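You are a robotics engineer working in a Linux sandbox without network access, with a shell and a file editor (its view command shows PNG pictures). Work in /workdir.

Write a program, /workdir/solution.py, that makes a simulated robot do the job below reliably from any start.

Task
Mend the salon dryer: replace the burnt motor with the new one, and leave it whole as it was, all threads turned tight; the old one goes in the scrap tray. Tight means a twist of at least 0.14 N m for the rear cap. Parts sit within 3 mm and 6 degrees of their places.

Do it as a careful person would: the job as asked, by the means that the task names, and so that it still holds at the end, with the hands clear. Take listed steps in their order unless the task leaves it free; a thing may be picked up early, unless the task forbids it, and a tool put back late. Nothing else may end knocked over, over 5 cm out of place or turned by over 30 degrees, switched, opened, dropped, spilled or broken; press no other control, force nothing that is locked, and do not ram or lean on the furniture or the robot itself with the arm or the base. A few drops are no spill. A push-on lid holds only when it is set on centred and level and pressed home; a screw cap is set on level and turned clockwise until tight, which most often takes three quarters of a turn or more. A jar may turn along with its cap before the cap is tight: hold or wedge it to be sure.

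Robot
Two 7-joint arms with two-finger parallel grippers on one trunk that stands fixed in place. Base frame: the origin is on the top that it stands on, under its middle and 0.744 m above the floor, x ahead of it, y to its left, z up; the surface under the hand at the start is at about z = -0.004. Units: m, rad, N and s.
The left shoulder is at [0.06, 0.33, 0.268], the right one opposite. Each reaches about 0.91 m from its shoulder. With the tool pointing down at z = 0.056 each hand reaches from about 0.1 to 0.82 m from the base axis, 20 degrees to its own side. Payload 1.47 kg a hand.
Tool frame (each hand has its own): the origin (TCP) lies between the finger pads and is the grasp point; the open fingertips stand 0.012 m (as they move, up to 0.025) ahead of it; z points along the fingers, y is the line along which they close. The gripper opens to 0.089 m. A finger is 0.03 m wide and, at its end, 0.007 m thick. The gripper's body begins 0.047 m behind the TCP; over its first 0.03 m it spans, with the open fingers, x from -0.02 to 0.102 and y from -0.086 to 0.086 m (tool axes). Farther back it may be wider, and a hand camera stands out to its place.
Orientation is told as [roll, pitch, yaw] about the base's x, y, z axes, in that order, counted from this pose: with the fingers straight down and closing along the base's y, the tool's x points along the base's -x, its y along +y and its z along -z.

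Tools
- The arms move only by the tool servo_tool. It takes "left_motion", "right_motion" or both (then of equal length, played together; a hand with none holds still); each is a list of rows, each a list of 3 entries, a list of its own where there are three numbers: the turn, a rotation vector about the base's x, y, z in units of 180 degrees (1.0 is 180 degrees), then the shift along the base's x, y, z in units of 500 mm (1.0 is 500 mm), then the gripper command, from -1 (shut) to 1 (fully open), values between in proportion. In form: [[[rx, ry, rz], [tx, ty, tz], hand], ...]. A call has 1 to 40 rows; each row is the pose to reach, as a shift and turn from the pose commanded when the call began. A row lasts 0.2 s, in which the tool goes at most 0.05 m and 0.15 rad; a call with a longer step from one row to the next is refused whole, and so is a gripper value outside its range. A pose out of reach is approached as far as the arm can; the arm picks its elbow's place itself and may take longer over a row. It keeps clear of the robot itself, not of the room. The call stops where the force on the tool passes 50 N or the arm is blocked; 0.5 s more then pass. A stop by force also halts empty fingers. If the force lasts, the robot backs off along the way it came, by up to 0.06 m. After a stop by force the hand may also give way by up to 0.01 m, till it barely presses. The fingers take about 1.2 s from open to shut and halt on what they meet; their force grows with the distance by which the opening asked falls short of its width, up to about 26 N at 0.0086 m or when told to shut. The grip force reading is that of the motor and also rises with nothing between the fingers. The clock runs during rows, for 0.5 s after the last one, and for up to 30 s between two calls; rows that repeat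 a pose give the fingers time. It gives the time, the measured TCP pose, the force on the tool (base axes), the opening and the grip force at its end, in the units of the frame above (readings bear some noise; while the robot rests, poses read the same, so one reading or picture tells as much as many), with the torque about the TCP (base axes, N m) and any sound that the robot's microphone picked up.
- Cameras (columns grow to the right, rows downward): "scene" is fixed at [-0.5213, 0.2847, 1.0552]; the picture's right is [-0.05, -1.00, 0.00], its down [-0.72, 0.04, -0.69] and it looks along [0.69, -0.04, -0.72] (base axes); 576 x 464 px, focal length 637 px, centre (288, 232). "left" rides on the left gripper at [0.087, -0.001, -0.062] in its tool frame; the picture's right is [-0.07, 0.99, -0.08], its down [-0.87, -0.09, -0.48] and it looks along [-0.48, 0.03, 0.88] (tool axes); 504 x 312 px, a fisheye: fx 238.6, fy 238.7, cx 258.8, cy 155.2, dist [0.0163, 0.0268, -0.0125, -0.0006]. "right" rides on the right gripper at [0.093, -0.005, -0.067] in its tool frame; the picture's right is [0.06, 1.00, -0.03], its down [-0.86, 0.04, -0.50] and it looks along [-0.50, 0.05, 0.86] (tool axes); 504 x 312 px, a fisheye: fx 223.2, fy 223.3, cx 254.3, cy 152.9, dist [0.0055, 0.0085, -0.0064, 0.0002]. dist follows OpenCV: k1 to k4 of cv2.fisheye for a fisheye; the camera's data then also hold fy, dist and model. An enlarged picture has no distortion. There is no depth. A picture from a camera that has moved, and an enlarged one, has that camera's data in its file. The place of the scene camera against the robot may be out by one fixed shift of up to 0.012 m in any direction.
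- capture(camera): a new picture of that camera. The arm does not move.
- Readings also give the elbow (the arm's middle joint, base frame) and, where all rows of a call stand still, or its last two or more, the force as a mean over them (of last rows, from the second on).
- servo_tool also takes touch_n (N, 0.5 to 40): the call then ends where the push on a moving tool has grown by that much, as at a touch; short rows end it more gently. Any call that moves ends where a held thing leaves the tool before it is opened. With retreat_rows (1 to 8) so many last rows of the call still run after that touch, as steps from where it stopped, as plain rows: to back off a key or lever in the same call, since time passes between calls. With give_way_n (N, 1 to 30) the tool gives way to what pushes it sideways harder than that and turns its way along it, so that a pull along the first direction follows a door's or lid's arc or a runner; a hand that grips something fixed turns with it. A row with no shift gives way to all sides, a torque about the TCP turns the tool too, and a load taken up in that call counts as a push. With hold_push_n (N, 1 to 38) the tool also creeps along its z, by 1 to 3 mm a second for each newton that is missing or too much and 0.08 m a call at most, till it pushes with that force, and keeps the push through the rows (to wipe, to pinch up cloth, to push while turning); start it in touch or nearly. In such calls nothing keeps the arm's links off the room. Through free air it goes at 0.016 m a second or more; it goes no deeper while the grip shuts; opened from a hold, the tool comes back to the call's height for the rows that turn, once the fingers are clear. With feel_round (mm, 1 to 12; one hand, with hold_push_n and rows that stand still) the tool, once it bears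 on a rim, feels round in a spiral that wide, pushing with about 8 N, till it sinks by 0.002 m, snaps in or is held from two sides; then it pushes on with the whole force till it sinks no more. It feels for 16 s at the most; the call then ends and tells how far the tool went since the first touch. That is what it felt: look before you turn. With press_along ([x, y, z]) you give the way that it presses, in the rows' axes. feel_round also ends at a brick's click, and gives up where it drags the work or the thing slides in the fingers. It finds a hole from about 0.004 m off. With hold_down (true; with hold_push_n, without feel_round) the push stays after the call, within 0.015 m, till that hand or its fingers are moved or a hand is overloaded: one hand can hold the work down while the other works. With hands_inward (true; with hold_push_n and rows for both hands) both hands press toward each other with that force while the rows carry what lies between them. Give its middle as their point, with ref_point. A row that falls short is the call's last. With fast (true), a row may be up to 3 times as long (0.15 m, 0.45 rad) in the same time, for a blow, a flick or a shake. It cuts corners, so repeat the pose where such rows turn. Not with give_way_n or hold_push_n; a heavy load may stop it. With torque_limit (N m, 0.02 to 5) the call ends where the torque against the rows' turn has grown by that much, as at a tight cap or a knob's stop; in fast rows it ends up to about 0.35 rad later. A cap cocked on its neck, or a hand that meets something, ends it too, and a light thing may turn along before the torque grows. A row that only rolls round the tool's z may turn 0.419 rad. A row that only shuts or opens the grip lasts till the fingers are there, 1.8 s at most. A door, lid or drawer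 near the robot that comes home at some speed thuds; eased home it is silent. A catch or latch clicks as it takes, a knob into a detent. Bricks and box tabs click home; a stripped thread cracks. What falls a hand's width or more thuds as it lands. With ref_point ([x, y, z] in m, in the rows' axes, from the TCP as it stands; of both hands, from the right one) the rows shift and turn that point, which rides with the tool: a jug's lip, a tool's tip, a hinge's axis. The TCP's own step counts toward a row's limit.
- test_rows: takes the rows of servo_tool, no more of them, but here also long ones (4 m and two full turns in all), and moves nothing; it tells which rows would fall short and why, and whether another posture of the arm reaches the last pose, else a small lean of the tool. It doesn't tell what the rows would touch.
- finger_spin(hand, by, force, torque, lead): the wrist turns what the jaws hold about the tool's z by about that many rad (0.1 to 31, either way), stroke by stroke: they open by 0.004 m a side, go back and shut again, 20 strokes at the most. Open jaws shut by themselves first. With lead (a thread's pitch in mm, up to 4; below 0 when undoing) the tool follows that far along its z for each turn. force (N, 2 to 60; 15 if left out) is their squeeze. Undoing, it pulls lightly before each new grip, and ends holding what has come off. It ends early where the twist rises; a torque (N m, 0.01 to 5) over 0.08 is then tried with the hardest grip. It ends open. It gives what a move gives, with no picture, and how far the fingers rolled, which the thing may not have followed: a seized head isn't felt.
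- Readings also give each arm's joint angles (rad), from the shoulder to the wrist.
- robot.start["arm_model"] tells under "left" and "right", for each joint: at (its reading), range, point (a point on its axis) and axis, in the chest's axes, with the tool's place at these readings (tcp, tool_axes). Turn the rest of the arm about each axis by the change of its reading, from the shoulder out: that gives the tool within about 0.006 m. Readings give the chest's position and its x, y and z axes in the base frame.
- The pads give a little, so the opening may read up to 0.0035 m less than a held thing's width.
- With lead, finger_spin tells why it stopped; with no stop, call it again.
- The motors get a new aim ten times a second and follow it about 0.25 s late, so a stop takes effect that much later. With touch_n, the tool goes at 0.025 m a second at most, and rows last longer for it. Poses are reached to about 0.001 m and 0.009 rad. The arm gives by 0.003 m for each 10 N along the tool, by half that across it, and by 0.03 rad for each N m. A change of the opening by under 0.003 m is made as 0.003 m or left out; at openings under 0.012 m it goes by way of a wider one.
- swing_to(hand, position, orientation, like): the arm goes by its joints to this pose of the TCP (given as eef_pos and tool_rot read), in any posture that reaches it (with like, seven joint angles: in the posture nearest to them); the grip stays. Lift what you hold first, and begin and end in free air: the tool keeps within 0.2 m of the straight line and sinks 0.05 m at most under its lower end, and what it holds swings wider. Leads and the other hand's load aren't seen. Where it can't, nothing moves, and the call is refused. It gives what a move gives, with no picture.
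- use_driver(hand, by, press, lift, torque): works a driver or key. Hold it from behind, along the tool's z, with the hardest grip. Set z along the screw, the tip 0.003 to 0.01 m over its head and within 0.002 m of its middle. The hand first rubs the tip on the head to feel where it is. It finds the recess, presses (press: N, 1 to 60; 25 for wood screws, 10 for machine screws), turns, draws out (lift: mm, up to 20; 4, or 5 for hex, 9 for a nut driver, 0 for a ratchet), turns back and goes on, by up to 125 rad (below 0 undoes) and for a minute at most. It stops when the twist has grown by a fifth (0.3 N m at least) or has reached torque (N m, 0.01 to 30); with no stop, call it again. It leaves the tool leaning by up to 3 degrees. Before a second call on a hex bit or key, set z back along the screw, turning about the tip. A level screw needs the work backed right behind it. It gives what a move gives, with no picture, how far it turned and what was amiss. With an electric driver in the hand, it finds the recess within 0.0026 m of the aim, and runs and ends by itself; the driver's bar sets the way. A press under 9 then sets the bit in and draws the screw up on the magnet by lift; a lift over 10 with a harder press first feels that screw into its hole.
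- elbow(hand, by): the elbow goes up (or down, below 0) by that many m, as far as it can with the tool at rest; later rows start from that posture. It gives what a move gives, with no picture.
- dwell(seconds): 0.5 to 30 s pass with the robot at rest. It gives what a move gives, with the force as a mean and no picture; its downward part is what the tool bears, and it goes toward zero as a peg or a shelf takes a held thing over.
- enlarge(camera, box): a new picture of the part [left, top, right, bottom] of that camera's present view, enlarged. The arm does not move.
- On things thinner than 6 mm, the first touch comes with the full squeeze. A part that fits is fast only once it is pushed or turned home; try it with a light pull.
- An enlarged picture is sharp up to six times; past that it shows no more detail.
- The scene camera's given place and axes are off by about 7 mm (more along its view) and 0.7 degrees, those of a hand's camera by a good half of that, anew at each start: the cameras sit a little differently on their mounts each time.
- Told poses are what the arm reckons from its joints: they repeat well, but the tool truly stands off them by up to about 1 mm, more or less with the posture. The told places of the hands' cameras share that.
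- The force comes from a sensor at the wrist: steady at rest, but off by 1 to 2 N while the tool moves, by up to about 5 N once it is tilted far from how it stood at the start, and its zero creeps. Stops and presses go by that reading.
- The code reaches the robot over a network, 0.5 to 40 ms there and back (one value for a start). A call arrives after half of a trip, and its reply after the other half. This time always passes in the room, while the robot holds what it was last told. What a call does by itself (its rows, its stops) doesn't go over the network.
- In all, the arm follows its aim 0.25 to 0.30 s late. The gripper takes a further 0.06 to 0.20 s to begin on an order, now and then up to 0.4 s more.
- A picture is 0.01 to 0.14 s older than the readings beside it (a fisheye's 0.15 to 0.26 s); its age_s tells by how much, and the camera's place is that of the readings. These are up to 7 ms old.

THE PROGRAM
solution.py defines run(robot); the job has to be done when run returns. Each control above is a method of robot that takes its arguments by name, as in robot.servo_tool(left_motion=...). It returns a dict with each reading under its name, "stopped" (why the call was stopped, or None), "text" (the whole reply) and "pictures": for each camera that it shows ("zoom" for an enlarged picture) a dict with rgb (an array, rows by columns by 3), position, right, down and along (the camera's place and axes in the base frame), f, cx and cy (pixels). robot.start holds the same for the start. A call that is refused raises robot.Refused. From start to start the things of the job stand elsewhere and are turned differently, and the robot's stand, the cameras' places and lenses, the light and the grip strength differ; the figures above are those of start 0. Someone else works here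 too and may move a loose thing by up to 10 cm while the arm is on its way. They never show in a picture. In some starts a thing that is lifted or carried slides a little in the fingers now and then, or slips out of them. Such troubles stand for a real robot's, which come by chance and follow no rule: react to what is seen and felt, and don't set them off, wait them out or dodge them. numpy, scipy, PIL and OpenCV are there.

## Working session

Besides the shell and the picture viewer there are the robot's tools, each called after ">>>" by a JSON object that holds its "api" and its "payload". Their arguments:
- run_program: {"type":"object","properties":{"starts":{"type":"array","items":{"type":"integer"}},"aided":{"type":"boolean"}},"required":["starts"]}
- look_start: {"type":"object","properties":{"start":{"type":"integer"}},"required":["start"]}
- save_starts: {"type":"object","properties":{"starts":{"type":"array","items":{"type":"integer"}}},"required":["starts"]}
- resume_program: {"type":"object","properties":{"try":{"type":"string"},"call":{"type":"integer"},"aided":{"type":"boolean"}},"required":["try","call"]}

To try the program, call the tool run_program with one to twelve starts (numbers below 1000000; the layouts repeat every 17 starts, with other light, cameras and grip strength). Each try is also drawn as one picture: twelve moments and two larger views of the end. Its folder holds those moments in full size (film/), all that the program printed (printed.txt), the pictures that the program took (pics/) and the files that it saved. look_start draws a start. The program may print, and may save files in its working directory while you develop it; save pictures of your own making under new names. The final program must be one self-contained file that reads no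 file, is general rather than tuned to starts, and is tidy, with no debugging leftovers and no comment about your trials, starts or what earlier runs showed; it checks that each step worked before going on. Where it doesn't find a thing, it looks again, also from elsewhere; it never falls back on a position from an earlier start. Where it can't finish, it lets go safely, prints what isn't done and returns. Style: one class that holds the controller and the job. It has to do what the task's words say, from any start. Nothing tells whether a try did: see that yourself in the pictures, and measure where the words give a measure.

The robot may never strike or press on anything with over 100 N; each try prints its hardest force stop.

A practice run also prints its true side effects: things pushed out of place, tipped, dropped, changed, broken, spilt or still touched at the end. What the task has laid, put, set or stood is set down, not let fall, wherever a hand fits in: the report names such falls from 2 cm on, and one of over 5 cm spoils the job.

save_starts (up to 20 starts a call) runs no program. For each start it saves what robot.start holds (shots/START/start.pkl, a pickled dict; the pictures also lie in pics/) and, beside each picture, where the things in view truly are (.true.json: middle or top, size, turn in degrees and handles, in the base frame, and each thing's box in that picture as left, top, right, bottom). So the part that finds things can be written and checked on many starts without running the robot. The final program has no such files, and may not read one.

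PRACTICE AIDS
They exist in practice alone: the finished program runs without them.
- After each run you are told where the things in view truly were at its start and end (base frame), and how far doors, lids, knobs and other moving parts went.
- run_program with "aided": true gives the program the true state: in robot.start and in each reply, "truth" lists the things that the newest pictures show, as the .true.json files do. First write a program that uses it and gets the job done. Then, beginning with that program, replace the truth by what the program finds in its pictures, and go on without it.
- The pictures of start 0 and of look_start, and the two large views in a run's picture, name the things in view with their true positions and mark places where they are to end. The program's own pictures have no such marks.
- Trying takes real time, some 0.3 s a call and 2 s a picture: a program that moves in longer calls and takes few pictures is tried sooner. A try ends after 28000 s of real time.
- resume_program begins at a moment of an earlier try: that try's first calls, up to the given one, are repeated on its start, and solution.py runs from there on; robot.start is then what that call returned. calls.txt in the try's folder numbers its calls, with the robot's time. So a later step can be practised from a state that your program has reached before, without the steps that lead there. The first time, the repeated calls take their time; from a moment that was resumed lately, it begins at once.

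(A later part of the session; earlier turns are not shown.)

```bash
cd /workdir && wc -l src/main.py && cat mk.sh && cat dev/x_drop.py && cat dev/sum.sh && sed -n 1,420p src/main.py
```

```text
1211 src/main.py
cat src/main.py dev/debug.py "$@" > solution.py; python -c "import ast;ast.parse(open('solution.py').read())"

DONE = set()
_carry = DryerRepair.carry
def carry(s, point):
    p = s.held
    if p in MOTORS and p not in DONE:
        DONE.add(p); rng = np.random.default_rng(int(s.axis[0] * 1e7) + len(DONE))
        start = s.aim['left'][0]; f = max(0, rng.uniform(-0.15, 1.0))
        _carry(s, start + f * (point - start))
        s.grip('left', 0.046); s.grip('left', 0.0)
        s.robot.capture(camera='left'); s.robot.capture(camera='right')
        t = s.robot.T[p.name]; d = np.array(t['centre']) - s.axis
        builtins.print(f"DROP {p.name} at {span(s.aim['left'][0] - s.axis):.3f} -> r {span(d):.3f} z {t['centre'][2] - s.table:.3f} tilt {t['tilt']}")
        raise Setback('let go')
    _carry(s, point)
DryerRepair.carry = carry
_push = DryerRepair.push_in
def push_in(s, part, b):
    if part is FILTER: raise Stuck('test over, both motors done')
    _push(s, part, b)
DryerRepair.push_in = push_in
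for f in runs/$1_start*/log.txt; do echo $(echo $f | cut -d/ -f2) oor$(grep -c "out of reach" $f) test$(grep -c -E "TEST|REFUSED" $f) $(grep PRESSED $f | awk '{print $NF}') n$(grep -c "roll<tighten" $f) $(grep "roll<tighten" $f | tail -3 | grep -o "Tz[-0-9.]*") none$(grep -E "^SIGHT" $f | grep -c "None") $(grep -i -o -E "(thud|crack|click)" $f | sort | uniq -c | tr '\n' ' ') $(grep REACH $f | sed -n '3,5p' | sed 's/.*\] \[/[/' | tr -s ' '); done
"""Mend the salon dryer: swap its burnt motor for the new one and close it again.

The left hand does the work and its camera finds everything; the right hand holds
the dryer down while parts are pulled out of it. Units: m, rad, N and s.
"""
from collections import defaultdict, namedtuple
from contextlib import suppress
from itertools import cycle

import cv2
import numpy as np
from scipy import ndimage
from scipy.optimize import least_squares
from scipy.spatial.transform import Rotation

# A round part in nominal sizes. width: where it is gripped; seat: its top over the table when
# fitted; grip: the TCP over its top; entered: no higher than this over its seat, it has passed
# the rim of the dryer's neck; ring: the radius of the sharpest circle on its top;
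# edges: the radius and the depth under its top of other circles that show on it.
Part = namedtuple("Part", "name width height seat grip entered ring edges")
CAP = Part("rear cap", 0.056, 0.036, 0.1367, -0.002, 0.0067, 0.0065, ((0.0264, 0), (0.028, 0.0354)))
FILTER = Part("lint filter", 0.046, 0.021, 0.130, 0.005, 0.009, 0.019, ((0.022, 0), (0.023, 0.0204)))
OLD_MOTOR = Part("burnt motor", 0.0365, 0.044, 0.125, 0.009, 0.023, 0.0166,
                 ((0.0177, 0), (0.0207, 0.0152), (0.0207, 0.0426)))
NEW_MOTOR = OLD_MOTOR._replace(name="new motor")
MOTORS = (OLD_MOTOR, NEW_MOTOR)
CAN = Part("motor's can", 0.0415, 0.028, None, 0.012, None, None, ())
UPTURNED = {motor: motor._replace(width=CAN.width, ring=0.0178) for motor in MOTORS}     # on its fan
NECK = Part("dryer's neck", 0.049, 0.009, 0.1095, None, None, 0.024, ())

HANDLE_TOP = 0.075        # over the table
HOLD_POINT = 0.075        # along the handle, from the dryer's axis
TRAY_FLOOR = 0.004
TRAY_RIM = 0.025
THREAD_PITCH = 0.003
TIGHT = 0.28              # N m, twice what the task asks

FULL_GAP = 0.089
FINGERTIP = 0.024         # ahead of the TCP when nearly shut
PAD_DEPTH = 0.016         # where the pads bear on a part, ahead of the TCP
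TRAVEL = 0.22             # TCP over the table: a held part clears the dryer
LOW_TRAVEL = 0.188        # ... and a held motor just clears the open dryer
HOVER = 0.05              # TCP over a part for a close look
ASIDE = 0.07              # TCP beside a point for the camera to look straight down on it
COLUMN_ROOM = 0.19        # the wrist keeps this far from the arm's own column
STROKE = 4.8              # roll of the wrist between two grips of the cap
TIP_UP = 0.9              # turned so far, a lying motor settles on its heavy foot
SURVEY = (0.3, -0.35, -1.0)   # bearings from the left shoulder for looking over the table
MAP_STEP = 0.004
TRIES = 5                 # at finding a thing or a spot
ATTEMPTS = 8              # at a step of the job

UP = np.array([0.0, 0.0, 1.0])
FINGERS_DOWN = np.diag([-1.0, 1.0, -1.0])

Setback = InterruptedError    # a step went wrong, but may be tried again
Stuck = RuntimeError          # the job cannot go on


# ------------------------------------------------------------------ geometry

def turn(vector):
    return Rotation.from_rotvec(vector).as_matrix()


def turn_between(start, end):
    return Rotation.from_matrix(end @ start.T).as_rotvec()


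def heading(angle):
    return np.stack([np.cos(angle), np.sin(angle), np.zeros_like(angle)], axis=-1)


def bearing(vector):
    return float(np.arctan2(vector[1], vector[0]))


def span(vector):
    """Length as seen from above."""
    return np.hypot(vector[..., 0], vector[..., 1])


def at_height(point, z):
    return np.array([point[0], point[1], z])


def level_grid(centre, half, step):
    ticks = np.arange(-round(half / step), round(half / step) + 1) * step
    x, y = np.meshgrid(ticks, ticks, indexing="ij")
    return centre + np.stack([x, y, np.zeros_like(x)], axis=-1)


def grid_step(grid):
    return grid[1, 0, 0] - grid[0, 0, 0]


def tool_axes(yaw, lean=0.0):
    """Fingers down; a lean above zero tips the wrist toward the camera's side."""
    return turn(yaw * UP) @ turn([0.0, -lean, 0.0]) @ FINGERS_DOWN


def hand_outline(gap):
    """Points on the underside of a hand and its camera, in the tool frame."""
    fingers = [(x, side * (gap / 2 + out), z) for x in (-0.015, 0.015) for side in (-1, 1)
               for out, z in ((0.007, 0.022), (0.018, -0.015), (0.042, -0.047))]
    camera = [(x, y, z) for x, z in ((0.07, -0.05), (0.102, -0.047), (0.112, -0.08)) for y in (-0.02, 0.02)]
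    body = [0.05 * way - back * UP for way in heading(np.arange(8) * np.pi / 4) for back in (0.1, 0.18, 0.27)]
    return np.array(fingers + camera + body)


def arm_pose(model, joints):
    """TCP, tool axes, joint points and joint axes, in the chest's frame."""
    spin, shift, points, axes = np.eye(3), np.zeros(3), [], []
    turns = turn(np.array(model["axis"]) * (joints - model["at"])[:, None])
    for point, axis, step in zip(np.array(model["point"]), model["axis"], turns):
        points.append(spin @ point + shift)
        axes.append(spin @ axis)
        shift = shift + spin @ (point - step @ point)
        spin = spin @ step
    return spin @ model["tcp"] + shift, spin @ np.transpose(model["tool_axes"]), np.array(points), np.array(axes)


def arm_posture(model, position, axes):
    """Joint angles with the elbow up for a pose in the chest's frame, or None."""
    joints = np.array([bearing(position - model["point"][0]) * model["axis"][0][2], -0.2, 0, 2.2, 0, 1.1, 0])
    _, reached, _, hinges = arm_pose(model, joints)
    joints[6] = turn_between(reached, axes) @ hinges[6]
    for _ in range(40):
        tcp, reached, points, hinges = arm_pose(model, joints)
        error = np.r_[position - tcp, 0.3 * turn_between(reached, axes), -0.3 * joints[2]]
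        if np.abs(error).max() < 1e-5:
            joints[6] = (joints[6] + np.pi) % (2 * np.pi) - np.pi
            low, high = np.transpose(model["range"])
            return joints if np.all((joints > low + 0.08) & (joints < high - 0.08)) else None
        slope = np.vstack([np.cross(hinges, tcp - points).T, 0.3 * hinges.T, 0.3 * np.eye(7)[2]])
        change = np.linalg.solve(slope.T @ slope + 1e-5 * np.eye(7), slope.T @ error)
        joints += change * min(1.0, 0.4 / np.abs(change).max())
    return None


# -------------------------------------------------------------------- vision

def moved_camera(picture, spin, shift):
    """The picture with its camera turned about the origin and then shifted."""
    axes = {name: spin @ picture[name] for name in ("right", "down", "along")}
    return {**picture, **axes, "position": spin @ picture["position"] + shift}


def project(picture, points):
    rays = points - picture["position"]
    x, y, z = (rays @ picture[name] for name in ("right", "down", "along"))
    if picture.get("model") == "fisheye":
        off_axis = np.hypot(x, y) + 1e-12
        angle = np.minimum(np.arctan2(off_axis, z), 1.5)
        gain = angle * np.polyval([*picture["dist"][::-1], 1.0], angle ** 2) / off_axis
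    else:
        gain = 1.0 / np.maximum(z, 1e-4)
    return np.stack([picture["cx"] + picture["f"] * gain * x,
                     picture["cy"] + picture.get("fy", picture["f"]) * gain * y], axis=-1)


def colours_at(picture, points, blur):
    """Colours at a 2-D array of points, blurred over so many metres; black out of view."""
    distance = np.linalg.norm(points.mean(axis=(0, 1)) - picture["position"])
    image = cv2.GaussianBlur(picture["rgb"].astype(np.float32), (0, 0), blur * picture["f"] / distance)
    return cv2.remap(image, project(picture, points).astype(np.float32), None, cv2.INTER_LINEAR)


def window_mean(image, window, weights=1.0):
    return cv2.filter2D(image.astype(np.float32), -1, (weights * window / window.sum()).astype(np.float32))


def peaks(scores, grid, least, apart, count):
    """The grid's best points, best first."""
    scores, found = scores.copy(), []
    while len(found) < count and scores.max() > least:
        found.append(grid[np.unravel_index(scores.argmax(), scores.shape)])
        scores[span(grid - found[-1]) < apart] = least
    return found


def bare_table(picture, grid, sample):
    """Where the grid shows the plain colour that prevails among its sample cells."""
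    colours = colours_at(picture, grid, 0.003)
    logs = np.log(colours + 8)
    light = logs.mean(axis=-1)
    tint = logs[..., [0, 2]] - logs[..., [1]]
    sample = sample & (colours.max(axis=-1) > 40)
    if not sample.any():
        return sample
    return ((span(tint - np.median(tint[sample], axis=0)) < 0.13)
            & (np.abs(light - np.median(light[sample])) < 0.6)
            & (ndimage.morphological_gradient(light, 3) < 0.15))


def reddish(picture, grid):
    red, green, blue = np.moveaxis(colours_at(picture, grid, 0.001), -1, 0)
    return (red > 1.6 * green + 10) & (red > blue)


def shade(part, colours):
    """The channel that rises outward across the part's ring."""
    red, green, blue = np.moveaxis(colours, -1, 0)
    if part is FILTER:
        return (blue - red) / (blue + red + 30)
    if part is NECK:
        return (red - green) / (red + green + 90)
    light = np.log(colours.mean(axis=-1) + 10)
    return -light if part is CAP else light


def likeness(image, pattern, window, floor):
    """Normalised correlation within a window; contrast under floor counts for little."""
    pattern = (pattern - pattern[window].mean()) / pattern[window].std()
    match = window_mean(image, window, pattern.real)
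    if np.iscomplexobj(pattern):
        match = np.hypot(match, window_mean(image, window, pattern.imag))
    spread = np.maximum(window_mean(image ** 2, window) - window_mean(image, window) ** 2, 0)
    return match / np.sqrt(spread + floor ** 2)


def top_scores(picture, part, grid):
    """How much each point of a level grid looks like the middle of the part's top."""
    step = grid_step(grid)
    image = shade(part, colours_at(picture, grid, max(step / 2, 0.0007 if part is FILTER else 0)))
    window = max(0.022, part.ring + 0.002)
    offsets = level_grid(0.0, window, step)
    r, angle = span(offsets), np.arctan2(offsets[..., 1], offsets[..., 0])
    if part in UPTURNED.values():
        return np.maximum(likeness(image, 1.0 * ((r < 0.012) | (r > part.ring)), r < 0.02, 0.1), 0) ** 2
    if part not in MOTORS:
        return likeness(image, 1.0 * (r > part.ring), r < window, 0.1)
    blades = likeness(image, np.exp(11j * (angle - 25 * r)), (r > 0.009) & (r < 0.0155), 0.05)
    hub_and_rim = likeness(image, 1.0 * ((r < 0.0075) | (r > part.ring - 0.0004)), r < 0.018, 0.05)
    return 1.5 * np.sqrt(ndimage.maximum_filter(blades, round(0.004 / step)) * np.maximum(hub_and_rim, 0))


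def fit_ring(picture, part, centre):
    """The middle of the part's ring near centre and at its height; None if it doesn't show."""
    spokes = heading(np.linspace(0, 2 * np.pi, 180, endpoint=False))
    for play in (0.004, 0.0025):
        radii = part.ring + np.arange(-play, play, 0.0001)
        image = shade(part, colours_at(picture, centre + spokes[:, None] * radii[:, None], 0.0001))
        rise = ndimage.gaussian_filter(image, (1, 2), order=(0, 1), mode=("wrap", "nearest"))
        edge = centre + spokes * radii[rise.argmax(axis=1), None]
        fit = least_squares(lambda circle, points: span(points - circle) - circle[2], args=(edge,),
                            x0=[*centre[:2], np.median(span(edge - centre))], loss="cauchy", f_scale=play / 12)
        centre = at_height(fit.x, centre[2])
    shows = np.mean(np.abs(fit.fun) < 0.0004) >= 0.6 and abs(fit.x[2] - part.ring) < 0.0022
    return centre if shows else None


def edge_strength(picture, part, scale, tops, axes):
    """How well the part's circles show, from 0 to 1, for each of several places of its top."""
    whole, near_side = heading(np.arange(48) * np.pi / 24), heading(np.linspace(-1.1, 1.1, 24))

    def shades(beyond):
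        circles = [(radius * scale + beyond) * (near_side if depth else whole) + depth * scale * UP
                   for radius, depth in ((part.ring, 0), *part.edges)]
        return np.log(15 + colours_at(picture, tops[:, None] + np.vstack(circles) @ axes.T, 0.0004))

    contrast = np.linalg.norm(shades(0.0008) - shades(-0.0008), axis=-1)
    return (contrast / (contrast + 0.25)).mean(axis=1)


def fit_held(picture, part, scale, top, lean):
    """Top and lean of a part that was gripped with this top and lean, and how well it shows.
    All is in the tool frame; the part can slide along its axis and tip between the pads."""
    slides = np.arange(-0.008, 0.014, 0.00025)
    pivot, axis = at_height(top, PAD_DEPTH), turn([0, lean, 0]) @ UP

    def moved(slide, tilt):
        return pivot + (top + np.multiply.outer(slide, axis) - pivot) @ turn([0, tilt, 0]).T

    tilts = np.arange(-30, 31) * 0.008
    scores = np.array([edge_strength(picture, part, scale, moved(slides, tilt), turn([0, lean + tilt, 0]))
                       - 0.2 * abs(tilt) - 2 * np.abs(slides) for tilt in tilts])
    row, column = np.unravel_index(scores.argmax(), scores.shape)
    slide, tilt = slides[column] * (abs(slides[column]) > 0.002), tilts[row] * (abs(tilts[row]) > 0.045)
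    return moved(slide, tilt), lean + tilt, scores.max()


def other_motor(picture, part, point):
    """Tells whether the part is a motor and the colour round the point is that of the other one:
    the burnt motor is dark and brown, the new one bright and grey."""
    circle = (0.019 if part in UPTURNED.values() else 0.003) * heading(np.arange(16) * np.pi / 8)
    red, green, blue = colours_at(picture, point + circle[None], 0.001).mean(axis=(0, 1))
    ruled_out = NEW_MOTOR if red > 1.35 * blue * (green / 100) ** 0.25 else OLD_MOTOR
    return part in (ruled_out, UPTURNED[ruled_out])


def find_top(picture, part, guess, reach):
    """The middle of the part's top within reach of guess and at its height, or None."""
    grid = level_grid(guess, reach + 0.028, 0.0007)
    scores = top_scores(picture, part, grid) * (span(grid - guess) < reach)
    for peak in peaks(scores, grid, 0.42, 0.01, 4):
        top = fit_ring(picture, part, peak)
        if top is not None and not other_motor(picture, part, top):
            return top
    return None


def lying_scores(picture, grid, scale, bearings):
    """How much each point of a level grid looks like the middle of a lying motor's can,
    seen from above, for each bearing of its fan."""
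    step = grid_step(grid)
    slope = np.linalg.norm(np.gradient(np.log(colours_at(picture, grid, step / 2) + 15), axis=(0, 1)), axis=(0, 3))
    offsets, scores = level_grid(0.0, 0.044, step) / scale, []
    for angle in bearings:
        along, across = offsets @ heading(angle), np.abs(offsets @ heading(angle + np.pi / 2))
        outside = np.minimum(np.maximum(np.abs(along) - CAN.height / 2, across - CAN.width / 2),
                             np.maximum(np.abs(along - 0.0228) - 0.0067, across - 0.0177))
        scores.append(likeness(slope / (slope + 0.15), np.exp(-(outside / step / 1.5) ** 2), outside < 0.006, 0.05))
    return np.array(scores)


def find_lying(picture, motor, guess, scale):
    """The middle of a lying motor's can near guess, and the bearing of its fan; or None."""
    grid, bearings = level_grid(guess, 0.07, 0.001), np.radians(np.arange(0, 360, 3))
    scores = lying_scores(picture, grid, scale, bearings) * (span(grid - guess) < 0.026)
    way, row, column = np.unravel_index(scores.argmax(), scores.shape)
    turned_round = scores[way - len(bearings) // 2].max()
    if scores.max() < max(0.47, turned_round + 0.06) or other_motor(picture, motor, grid[row, column]):
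        return None
    return grid[row, column], bearings[way]


def find_handle(pictures, centre):
    """The bearing of the red strip that leaves the dryer's axis in all the pictures."""
    grid = level_grid(centre, 0.15, 0.002)
    red = np.mean([reddish(picture, grid) for picture in pictures], axis=0)

    def contrast(angle):
        along, across = (grid - centre) @ heading(angle), np.abs((grid - centre) @ heading(angle + np.pi / 2))
        strip = (along > 0.04) & (along < 0.135)
        return red[strip & (across < 0.015)].mean() - 0.5 * red[strip & (across > 0.02) & (across < 0.035)].mean()

    return max(np.radians(np.arange(-180, 180)), key=contrast)


def find_tray(picture, grid):
    """Middle and half width of the one red patch that is as broad as the tray, or None."""
    red = ndimage.binary_fill_holes(ndimage.binary_closing(reddish(picture, grid), iterations=2))
    depth = ndimage.distance_transform_edt(np.pad(red, 1))[1:-1, 1:-1] * grid_step(grid)
    if not 0.043 < depth.max() < 0.075:
        return None
    return np.median(grid[depth > depth.max() - 0.002], axis=0), depth.max()


class DryerRepair:
    """The controller of both arms, and the job."""

    def __init__(self, robot):
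        self.robot = robot
        self.state = robot.start
        self.chest = np.array(robot.start["chest position"])
        self.models = robot.start["arm_model"]
        self.aim = {hand: self.pose(hand) for hand in self.models}      # commanded poses
        self.gap = {hand: self.state[f"{hand}_finger_gap"] for hand in self.models}     # and openings
        self.mount = np.zeros(6)        # turn and shift of the left camera off its told place
        self.lens = self.in_tool_frame(robot.start["pictures"]["left"])
        self.table = 0.0                # the robot stands on the table; measured by touch later
        self.scale = 1.0
        self.map = self.map_at(0)
        self.bare = self.free = None    # cells of the map that show the table; that do so for sure
        self.bench = None               # the table with what stands on it
        self.axis = self.handle = self.tray = None
        self.on_dryer = {CAP, FILTER, OLD_MOTOR}    # parts that may be on the dryer
        self.places = {}                # tops of the parts that stand outside it
        self.tried_ways = defaultdict(list)         # yaws and leans tried at a part or the tray
        self.neck_sides = cycle((0.0, 1.0, -1.0))   # from which a motor fallen onto the dryer is gripped
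        self.dryer_held = False
        self.held = None                # the part in the left hand ...
        self.held_top = self.held_lean = None       # ... and how it sits there, in the tool frame

    # ---------------------------------------------------------------- moving

    def call(self, control, **arguments):
        try:
            return getattr(self.robot, control)(**arguments)
        except self.robot.Refused as refusal:
            raise Setback(f"{control} was refused: {refusal}") from refusal

    def pose(self, hand):
        axes = Rotation.from_euler("xyz", self.state[f"{hand}_tool_rot"]).as_matrix() @ FINGERS_DOWN
        return np.array(self.state[f"{hand}_eef_pos"]), axes

    def shoulder(self, hand):
        return at_height(self.chest + self.models[hand]["point"][0], 0.0)

    def mid_yaw(self, hand, point):
        """The tool's yaw at this point with the wrist in the middle of its roll."""
        return bearing(point - self.shoulder(hand)) + np.pi

    def posture(self, hand, position, axes):
        return arm_posture(self.models[hand], position - self.chest, axes)

    def row(self, hand, shift, spin):
        return [(spin / np.pi).tolist(), (shift / 0.5).tolist(), float(2 * self.gap[hand] / FULL_GAP - 1)]

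    def servo(self, hand, shift=0 * UP, spin=0 * UP, pace=0.04, spin_pace=0.14, rest=0, **options):
        """Shift and turn the tool. Tells whether a touch or torque that was asked for ended it."""
        count = int(np.ceil(max(np.linalg.norm(shift) / pace, np.linalg.norm(spin) / spin_pace, 1)))
        rows = [self.row(hand, shift * k / count, spin * k / count) for k in range(1, count + 1)]
        self.state = self.call("servo_tool", **{f"{hand}_motion": rows + rows[-1:] * rest}, **options)
        stopped = self.state["stopped"] or ""
        felt = "as much as was asked" in stopped or "torque grew" in stopped
        (start, start_axes), (position, axes) = self.aim[hand], self.pose(hand)

        def planned(share):
            return start + share * shift, turn(share * spin) @ start_axes

        def miss(pose):
            return np.linalg.norm(np.r_[pose[0] - position, 0.1 * turn_between(pose[1], axes)])

        aim = min(map(planned, np.linspace(0, 1, 400)), key=miss) if felt else planned(1.0)
        if "hold_push_n" in options:
            aim = at_height(aim[0], position[2]), aim[1]
        astray = bool(stopped) != felt or miss(aim) > 0.012
        self.aim[hand] = (position, axes) if astray or "measured one" in stopped else aim
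```

```bash
cd /workdir && sed -n 420,830p src/main.py
```

```text
        self.aim[hand] = (position, axes) if astray or "measured one" in stopped else aim
        if astray:
            raise Setback(stopped or f"the {hand} hand fell short")
        return felt

    def move(self, hand, position, axes=None, **options):
        start, start_axes = self.aim[hand]
        spin = 0 * UP if axes is None else turn_between(start_axes, axes)
        return self.servo(hand, position - start, spin, **options)

    def move_clear(self, hand, position, axes=None):
        """Move slowly through what should be free air."""
        if self.move(hand, position, axes, touch_n=7):
            raise Setback(f"the {hand} hand met something")

    def lower(self, hand, z, force):
        """Go down until the push has grown by force, to z at most. Tells whether it touched."""
        drop = z - self.aim[hand][0][2]
        return self.servo(hand, drop * UP, pace=max(0.002, abs(drop) / 38), touch_n=force)

    def over(self, point, height=None):
        """The place over a point of the table, or as near as the left arm's column allows."""
        if height is None:
            height = LOW_TRAVEL if self.held in MOTORS and self.on_dryer <= set(MOTORS) else TRAVEL
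        out = point - self.shoulder("left")
        return at_height(self.shoulder("left") + max(span(out), COLUMN_ROOM) * heading(bearing(out)),
                         self.table + height)

    def rise(self, height=None):
        """Lift the left hand straight up, and then away from the arm's column if close to it."""
        position = self.aim["left"][0]
        goal = self.over(position, height)
        if position[2] < goal[2] - 0.1 and span(goal - position) > 0.002:
            self.move("left", position + 0.035 * UP)
        if position[2] < goal[2] - 0.005:
            self.move("left", goal)

    def grip(self, hand, gap):
        gap = min(gap, FULL_GAP)
        if gap != self.gap[hand]:
            self.gap[hand] = gap
            self.servo(hand)

    def swing(self, hand, position, axes):
        joints = self.posture(hand, position, axes)
        if joints is None:
            raise Setback(f"a pose is out of the {hand} arm's reach")
        angles = Rotation.from_matrix(axes @ FINGERS_DOWN).as_euler("xyz")
        self.state = self.call("swing_to", hand=hand, position=position.tolist(),
                               orientation=angles.tolist(), like=joints.tolist())
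        self.aim[hand] = self.pose(hand) if self.state["stopped"] else (position, axes)
        if self.state["stopped"]:
            raise Setback(self.state["stopped"])

    def try_swing(self, position, axes):
        """Swing the left arm to a pose if it can get there; tells whether it did."""
        before = self.state
        try:
            self.swing("left", position, axes)
        except Setback:
            if self.state is not before:
                raise
        return self.state is not before

    def in_reach(self, hand, poses):
        start, start_axes = self.aim[hand]
        rows = [self.row(hand, position - start, turn_between(start_axes, axes)) for position, axes in poses]
        return "fall short" not in self.call("test_rows", **{f"{hand}_motion": rows})["text"]

    def carry(self, point):
        """Rise, and bring a held part over a point: slowly, so that it isn't flung if it slips."""
        self.rise()
        start, axes = self.aim["left"]
        goal = self.over(point), turn((self.mid_yaw("left", point) - self.mid_yaw("left", start)) * UP) @ axes
        if self.held and self.in_reach("left", [goal]):
            self.move("left", *goal, pace=max(0.01, span(goal[0] - start) / 38))

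    def go_over(self, point, yaw):
        self.carry(point)
        self.swing("left", self.over(point), tool_axes(yaw))

    def go_to_lookout(self, azimuth):
        self.rise(0.33)
        return self.try_swing(self.shoulder("left") + 0.32 * heading(azimuth) + 0.42 * UP,
                              tool_axes(azimuth + np.pi, -0.3))

    def park_right(self):
        position, rest = self.aim["right"][0], self.shoulder("right") + 0.22 * heading(0.9) + 0.55 * UP
        self.dryer_held = False
        if position[2] < 0.44:
            self.move("right", at_height(position + (rest - position) / 4, 0.45))
        if np.linalg.norm(position - rest) > 0.01:
            self.swing("right", rest, tool_axes(0.2))

    def obstacles(self, target):
        """Tops of what stands round a target: the dryer, the tray, loose parts, the arm's
        column, and a slope like the leaflet's wherever the table was not seen."""
        unseen = ndimage.binary_dilation(~self.bench, iterations=10,
                                         mask=~self.bare & (span(self.map - target) > 0.04))
        heights = np.minimum(ndimage.distance_transform_edt(unseen) * MAP_STEP * 1.75, 0.3)
        offsets = self.map - self.axis
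        along, across = offsets @ heading(self.handle), offsets @ heading(self.handle + np.pi / 2)
        shapes = [(span(offsets) < 0.035, CAP.seat - 0.01),
                  ((along > 0) & (along < 0.195) & (np.abs(across) < 0.03), HANDLE_TOP + 0.01),
                  (span(self.map - self.shoulder("left")) < 0.065, 0.3)]
        if span(self.tray[0] - target) > self.tray[1]:
            shapes.append((span(self.map - self.tray[0]) < 1.2 * self.tray[1], TRAY_RIM))
        shapes += [(span(self.map - top) < 0.028, part.height)
                   for part, top in self.places.items() if span(top - target) > 0.02]
        for inside, height in shapes:
            heights = np.maximum(heights, inside * height)
        keep = (heights > 0) & (span(self.map - target) < 0.28)
        return np.c_[self.map[keep][:, :2], self.table + heights[keep]][::2]

    def cost_of_repeating(self, goal):
        """Counts against a yaw and lean like those that have not led to the goal."""
        return lambda yaw, lean: sum(0.008 * (abs(yaw - tried[0]) < 0.7) + 0.003 * (lean == tried[1])
                                     for tried in self.tried_ways[goal])

    def reach_for(self, target, gap, leans=(0.0, 0.15, -0.15, 0.3, -0.3), cost=lambda yaw, lean: 0.0, entry=None):
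        """Go over a TCP target on the table, or over the entry of a level way in to it; gives the yaw and
        lean with which it is best reached. A way's cost counts against the room left round the hand."""
        entry = target + (HOVER - 0.005) * UP if entry is None else entry
        tops, outline = self.obstacles(target), hand_outline(gap)
        middle = self.mid_yaw("left", target)

        def wrist_room(yaw, lean):
            wrist = target - 0.3 * tool_axes(yaw, lean)[:, 2]
            return (self.shoulder("left") - wrist) @ heading(middle) - COLUMN_ROOM

        def merit(way):
            hand = outline @ tool_axes(*way).T
            offsets = np.vstack([entry + hand, target + hand])[:, None] - tops
            room = np.where(offsets[..., 2] > 0, np.linalg.norm(offsets, axis=-1), span(offsets)).min(initial=0.03)
            return (room + 0.6 * min(wrist_room(*way), 0.025)
                    - 0.03 * abs(way[1]) - 0.001 * abs(way[0] - middle) - cost(*way))

        ways = [(yaw, lean) for yaw in middle + np.linspace(-2.8, 2.8, 29) for lean in leans
                if wrist_room(yaw, lean) > -0.03 and cost(yaw, lean) < np.inf]
        path = entry, at_height(target, entry[2]), target - 0.003 * UP
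        self.carry(entry)
        for yaw, lean in sorted(ways, key=merit, reverse=True):
            poses = [(point, tool_axes(yaw, lean)) for point in path]
            if self.try_swing(self.over(entry), tool_axes(yaw)) and self.in_reach("left", poses):
                return yaw, lean
        raise Setback("the left hand finds no way down to the table there")

    # --------------------------------------------------------------- looking

    def in_tool_frame(self, picture):
        position, axes = self.pose("left")
        return moved_camera(picture, axes.T, -axes.T @ position)

    def placed(self, picture, pose, mount):
        """A picture told in the tool frame, put right for the mount and into the base frame."""
        return moved_camera(moved_camera(picture, turn(mount[:3]), mount[3:]), pose[1], pose[0])

    def photo(self, point=None, radius=None):
        """A picture of the left camera at rest, enlarged round a point if one is given."""
        self.state = self.call("dwell", seconds=0.5)
        if point is None:
            picture = self.call("capture", camera="left")["pictures"]["left"]
        else:
            view = self.placed(self.lens, self.pose("left"), self.mount)
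            rim = project(view, point + radius * heading(np.arange(16) * np.pi / 8))
            size = view["rgb"].shape[1::-1]
            low, high = np.clip(rim.min(axis=0), 0, size), np.clip(rim.max(axis=0), 0, size)
            if min(high - low) < 16:
                return self.photo()
            box = [int(edge) for edge in (*low, *high)]
            picture = self.call("enlarge", camera="left", box=box)["pictures"]["zoom"]
        return self.placed(self.in_tool_frame(picture), self.pose("left"), self.mount)

    def sight(self, part, guess, reach):
        return find_top(self.photo(guess, reach + 0.03), part, guess, reach)

    def sight_all_round(self, part, place, reach):
        """Go over a place and look at it from up to three sides; gives the part's top there, or None."""
        for roll in (0.0, 1.5, -1.5):
            self.go_over(place, self.mid_yaw("left", place) + roll)
            top = self.sight(part, place, reach)
            if top is not None:
                return top
        return None

    def map_at(self, height, step=MAP_STEP):
        """The grid that covers the table, so high over it."""
        middle = self.shoulder("left") + 0.25 * heading(SURVEY[1])
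        return level_grid(at_height(middle, self.table + height), 0.56, step)

    def survey(self):
        """Map the table, and find the dryer and the tray on it."""
        self.park_right()
        self.grip("left", FULL_GAP)
        pictures = []
        for azimuth in SURVEY:
            self.go_to_lookout(azimuth)
            pictures.append(self.photo())
        middle = span(self.map - self.map.mean(axis=(0, 1)) + 0.08 * heading(SURVEY[1])) < 0.25
        votes = np.sum([bare_table(picture, self.map_at(0), middle) for picture in pictures], axis=0)
        patches, _ = ndimage.label(ndimage.binary_opening(votes > 0, iterations=2))
        self.bare = patches == 1 + np.bincount(patches[middle], minlength=2)[1:].argmax()
        self.free = self.bare & (votes > 1)
        cells = 0.09 / MAP_STEP
        self.bench = ndimage.distance_transform_edt(ndimage.distance_transform_edt(~self.bare) <= cells) > cells
        self.axis = self.search_dryer(pictures)
        self.calibrate()
        self.handle = find_handle(pictures, at_height(self.axis, self.table + HANDLE_TOP - 0.015))
        trays = [tray for tray in map(self.tray_in, pictures) if tray]
        self.tray = max(trays, key=lambda tray: tray[1]) if trays else self.search_tray()

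    def lookouts(self, near=None):
        """Visit the places from which the table is looked over, the nearest first."""
        wanted = bearing((self.aim["left"][0] if near is None else near) - self.shoulder("left"))
        for gap, azimuths in ((FULL_GAP, SURVEY), (0.0, (0.9, 0.0, -0.7, -1.15))):
            self.grip("left", gap)      # the fingers hide other places when shut
            for azimuth in sorted(azimuths, key=lambda a: abs(a - wanted)):
                if self.go_to_lookout(azimuth):
                    yield self.photo()

    def top_map(self, picture, part, height):
        """How much each cell of the map looks like the part's top, so high over the table."""
        return ndimage.maximum_filter(top_scores(picture, part, self.map_at(height, MAP_STEP / 2)), 7)[::2, ::2]

    def search_dryer(self, pictures):
        """The cap's top. The leaflet shows one too, but not in one place in all pictures."""
        inland = ndimage.distance_transform_edt(self.bench) * MAP_STEP > 0.035
        scores = np.mean([self.top_map(picture, CAP, CAP.seat) for picture in pictures], axis=0)
        for _ in self.lookouts():
            for guess in peaks(scores * inland, self.map_at(CAP.seat), 0.2, 0.04, 3):
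                top = self.sight(CAP, guess, 0.03)
                if top is not None:
                    return top
        raise Stuck("the dryer is not to be seen")

    def search_standing(self, part, near):
        """Look closely at every small or round thing on the table; gives the part's top, or None."""
        r, height = span(level_grid(0.0, 0.06, MAP_STEP)), part.height * self.scale
        for picture in self.lookouts(near):
            clutter = ~bare_table(picture, self.map_at(height / 2), self.free)
            scores = (window_mean(clutter, r < 0.024) - window_mean(clutter, (r > 0.04) & (r < 0.06))
                      + 4 * self.top_map(picture, part, height))
            for guess in peaks(scores * self.bench, self.map_at(height), 0.6, 0.06, 9):
                top = self.sight(part, guess, 0.06)
                if top is not None:
                    return top
        return None

    def search_lying(self, motor, near):
        """Look down on what may be a fallen motor as seen from most lookouts; gives what find_lying does."""
        height, out = CAN.width * self.scale / 2, span(self.map - self.shoulder("left"))
        grid, bearings = self.map_at(height, MAP_STEP / 2), np.arange(24) * np.pi / 12
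        scores = np.median([ndimage.maximum_filter(lying_scores(picture, grid, self.scale, bearings).max(axis=0), 7)
                            for picture in self.lookouts(near)], axis=0)[::2, ::2]
        usable = self.bench & (out > 0.1) & (out < 0.58) & (self.map[..., 0] > -0.05)
        for guess in peaks(scores * usable, self.map_at(height), 0.41, 0.05, 4):
            yaw = self.mid_yaw("left", guess) + 2.8
            if self.try_swing(self.over(guess + ASIDE * heading(yaw), 0.36), tool_axes(yaw)):
                found = find_lying(self.photo(guess, 0.08), motor, guess, self.scale)
                if found:
                    return found
        return None

    def tray_in(self, picture):
        return find_tray(picture, level_grid(self.map_at(TRAY_RIM - 0.003).mean(axis=(0, 1)), 0.45, 0.002))

    def search_tray(self):
        for picture in self.lookouts():
            tray = self.tray_in(picture)
            if tray:
                return tray
        raise Stuck("the scrap tray is not to be seen")

    def feel_top(self, lowest):
        """The height of what lies under the shut fingertips; None if nothing does above lowest."""
        self.grip("left", 0.0)
        touched = self.lower("left", lowest + FINGERTIP, 3)
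        return self.pose("left")[0][2] - FINGERTIP if touched else None

    def calibrate(self):
        """Find the dryer's axis and the camera's true mount together: see the cap's badge
        from several sides and heights, and feel how high it is."""
        yaw, views = self.mid_yaw("left", self.axis), []

        def view():
            picture = self.photo(self.axis, 0.045)
            top = find_top(picture, CAP, self.axis, 0.025)
            if top is not None:
                views.append((self.in_tool_frame(picture), self.pose("left"), project(picture, top)))
            return self.axis if top is None else top

        def misfit(guess):
            errors = [(project(self.placed(picture, pose, guess[2:]), at_height(guess, self.axis[2])) - pixel)
                      / picture["f"] for picture, pose, pixel in views]
            return np.r_[np.ravel(errors) / 0.002, guess[2:5] / 0.008, guess[5:] / 0.004]

        for offset in (0.17 * UP, 0.09 * UP + ASIDE * heading(yaw + 1.5)):
            self.swing("left", self.axis + offset, tool_axes(yaw + 1.5))
            self.axis = view()
        for roll in (2.1, -2.1, 0.0):
            self.swing("left", self.axis + 0.06 * UP, tool_axes(yaw + roll))
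            view()
        top = self.feel_top(self.axis[2] - 0.03)
        if top is None:
            raise Setback("the rear cap is not where it was seen")
        self.axis, self.table = at_height(self.axis, top), top - CAP.seat
        self.move("left", self.axis + 0.032 * UP)
        self.grip("left", FULL_GAP)
        self.move("left", self.axis + 0.018 * UP)
        view()
        self.rise()
        if len(views) < 5:
            raise Setback("the rear cap does not show clearly")
        fit = least_squares(misfit, np.r_[self.axis[:2], self.mount], x_scale=0.001)
        self.axis, self.mount = at_height(fit.x, top), fit.x[2:]

    def measure_table(self):
        """Feel the table's height; the cap's height over it gives the parts' size."""
        spot, _ = self.free_spot()
        self.move_clear("left", spot + 0.045 * UP)
        table = self.feel_top(self.table - 0.015)
        self.rise()
        if table is None or abs(table - self.table) > 0.014:
            raise Setback("the table was not felt where it should be")
        self.table, self.scale = table, (self.axis[2] - table) / CAP.seat

    def roomy_spot(self, usable, wanted):
        """Of the map's usable cells with the wanted room round them, the nearest to the dryer."""
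        room = ndimage.distance_transform_edt(self.free) * MAP_STEP
        for top in self.places.values():
            room = np.minimum(room, span(self.map - top) - 0.03)
        merit = np.where(usable, 10 * np.minimum(room, wanted) - span(self.map - self.axis), -np.inf)
        return self.map_at(0)[np.unravel_index(merit.argmax(), merit.shape)]

    def bare_round(self, spot):
        """The cells of the map that show the table now, from over a spot."""
        return bare_table(self.photo(), self.map_at(0), self.free & (span(self.map - spot) < 0.15))

    def vacant(self, spot, radius, bare):
        """Tells whether a spot lies among the bare cells, and notes what stands there if not."""
        taken = ~bare & (span(self.map - spot) < radius)
        if taken.sum() >= 12:
            self.free &= ~taken
        return taken.sum() < 12

    def tray_entry(self):
        """A bare spot beside the tray, on the way from the dryer and away from its handle."""
        middle, half_width = self.tray
        usable = ((span(self.map - middle) < half_width + 0.07) & (span(self.map - self.shoulder("left")) > COLUMN_ROOM)
                  & (span(self.map - self.axis) > 0.085) & ((self.map - self.axis) @ heading(self.handle) < -0.005))
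        return self.roomy_spot(usable, 0.035)

    def free_spot(self, lean=0.0):
        """Go over a bare spot of the table, away from the handle; gives it and the tool's axes there."""
        out = span(self.map - self.shoulder("left"))
        usable = ((out > 0.24) & (out < 0.5) & (self.map[..., 0] > 0.1) & (span(self.map - self.axis) > 0.13)
                  & (ndimage.distance_transform_edt(self.bench) * MAP_STEP > 0.09)
                  & ((self.map - self.axis) @ heading(self.handle) < -0.06)
                  & (span(self.map - self.tray_entry()) > 0.08))
        for _ in range(TRIES):
            spot = self.roomy_spot(usable, 0.07)
            way = self.reach_for(spot + 0.025 * UP, 0.07, (lean,))
            self.rise(TRAVEL)
            if self.vacant(spot, 0.045, self.bare_round(spot)):
                return spot, tool_axes(*way)
        raise Setback("no bare spot was found on the table")

    # -------------------------------------------------------------- handling

    def seat(self, part):
        return at_height(self.axis, self.table + part.seat * self.scale)

    def work_yaw(self):
        """The left hand's yaw at the dryer: the camera away from the handle, if the wrist can."""
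        middle = self.mid_yaw("left", self.axis)
        return middle + np.clip((self.handle - middle + np.pi) % (2 * np.pi) - np.pi, -2.6, 2.6)

    def open_round(self, part):
        self.held = None
        self.grip("left", part.width * self.scale + 0.016)

    def squeeze(self, part):
        self.grip("left", 0.0)
        if abs(self.state["left_finger_gap"] - part.width * self.scale) > 0.006:
            raise Setback(f"the fingers did not close on the {part.name}")

    def grasp(self, part, top, yaw, lean=0.0):
        """Take hold of a part from just above it, and note how it sits in the hand."""
        self.open_round(part)
        self.move_clear("left", top + (part.grip + 0.012 * abs(lean)) * UP, tool_axes(yaw, lean))
        self.squeeze(part)
        position, axes = self.pose("left")
        self.held, self.held_top, self.held_lean = part, axes.T @ (top - position) * [1, 0, 1], lean

    def holding(self):
        return self.held is not None and self.state["left_finger_gap"] > self.held.width * self.scale - 0.008

    def held_at(self):
        position, axes = self.pose("left")
        return position + axes @ self.held_top

    def check_held(self):
        if not self.holding():
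            raise Setback(f"the {self.held.name} slipped out of the fingers")

    def pick_up(self, part):
        """Find a part on the table, wherever it is by now, and lift it."""
        top = near = self.places.pop(part, None)
        for _ in range(TRIES):
            guess = self.retrieve(part, near) if top is None else top
            self.open_round(part)
```

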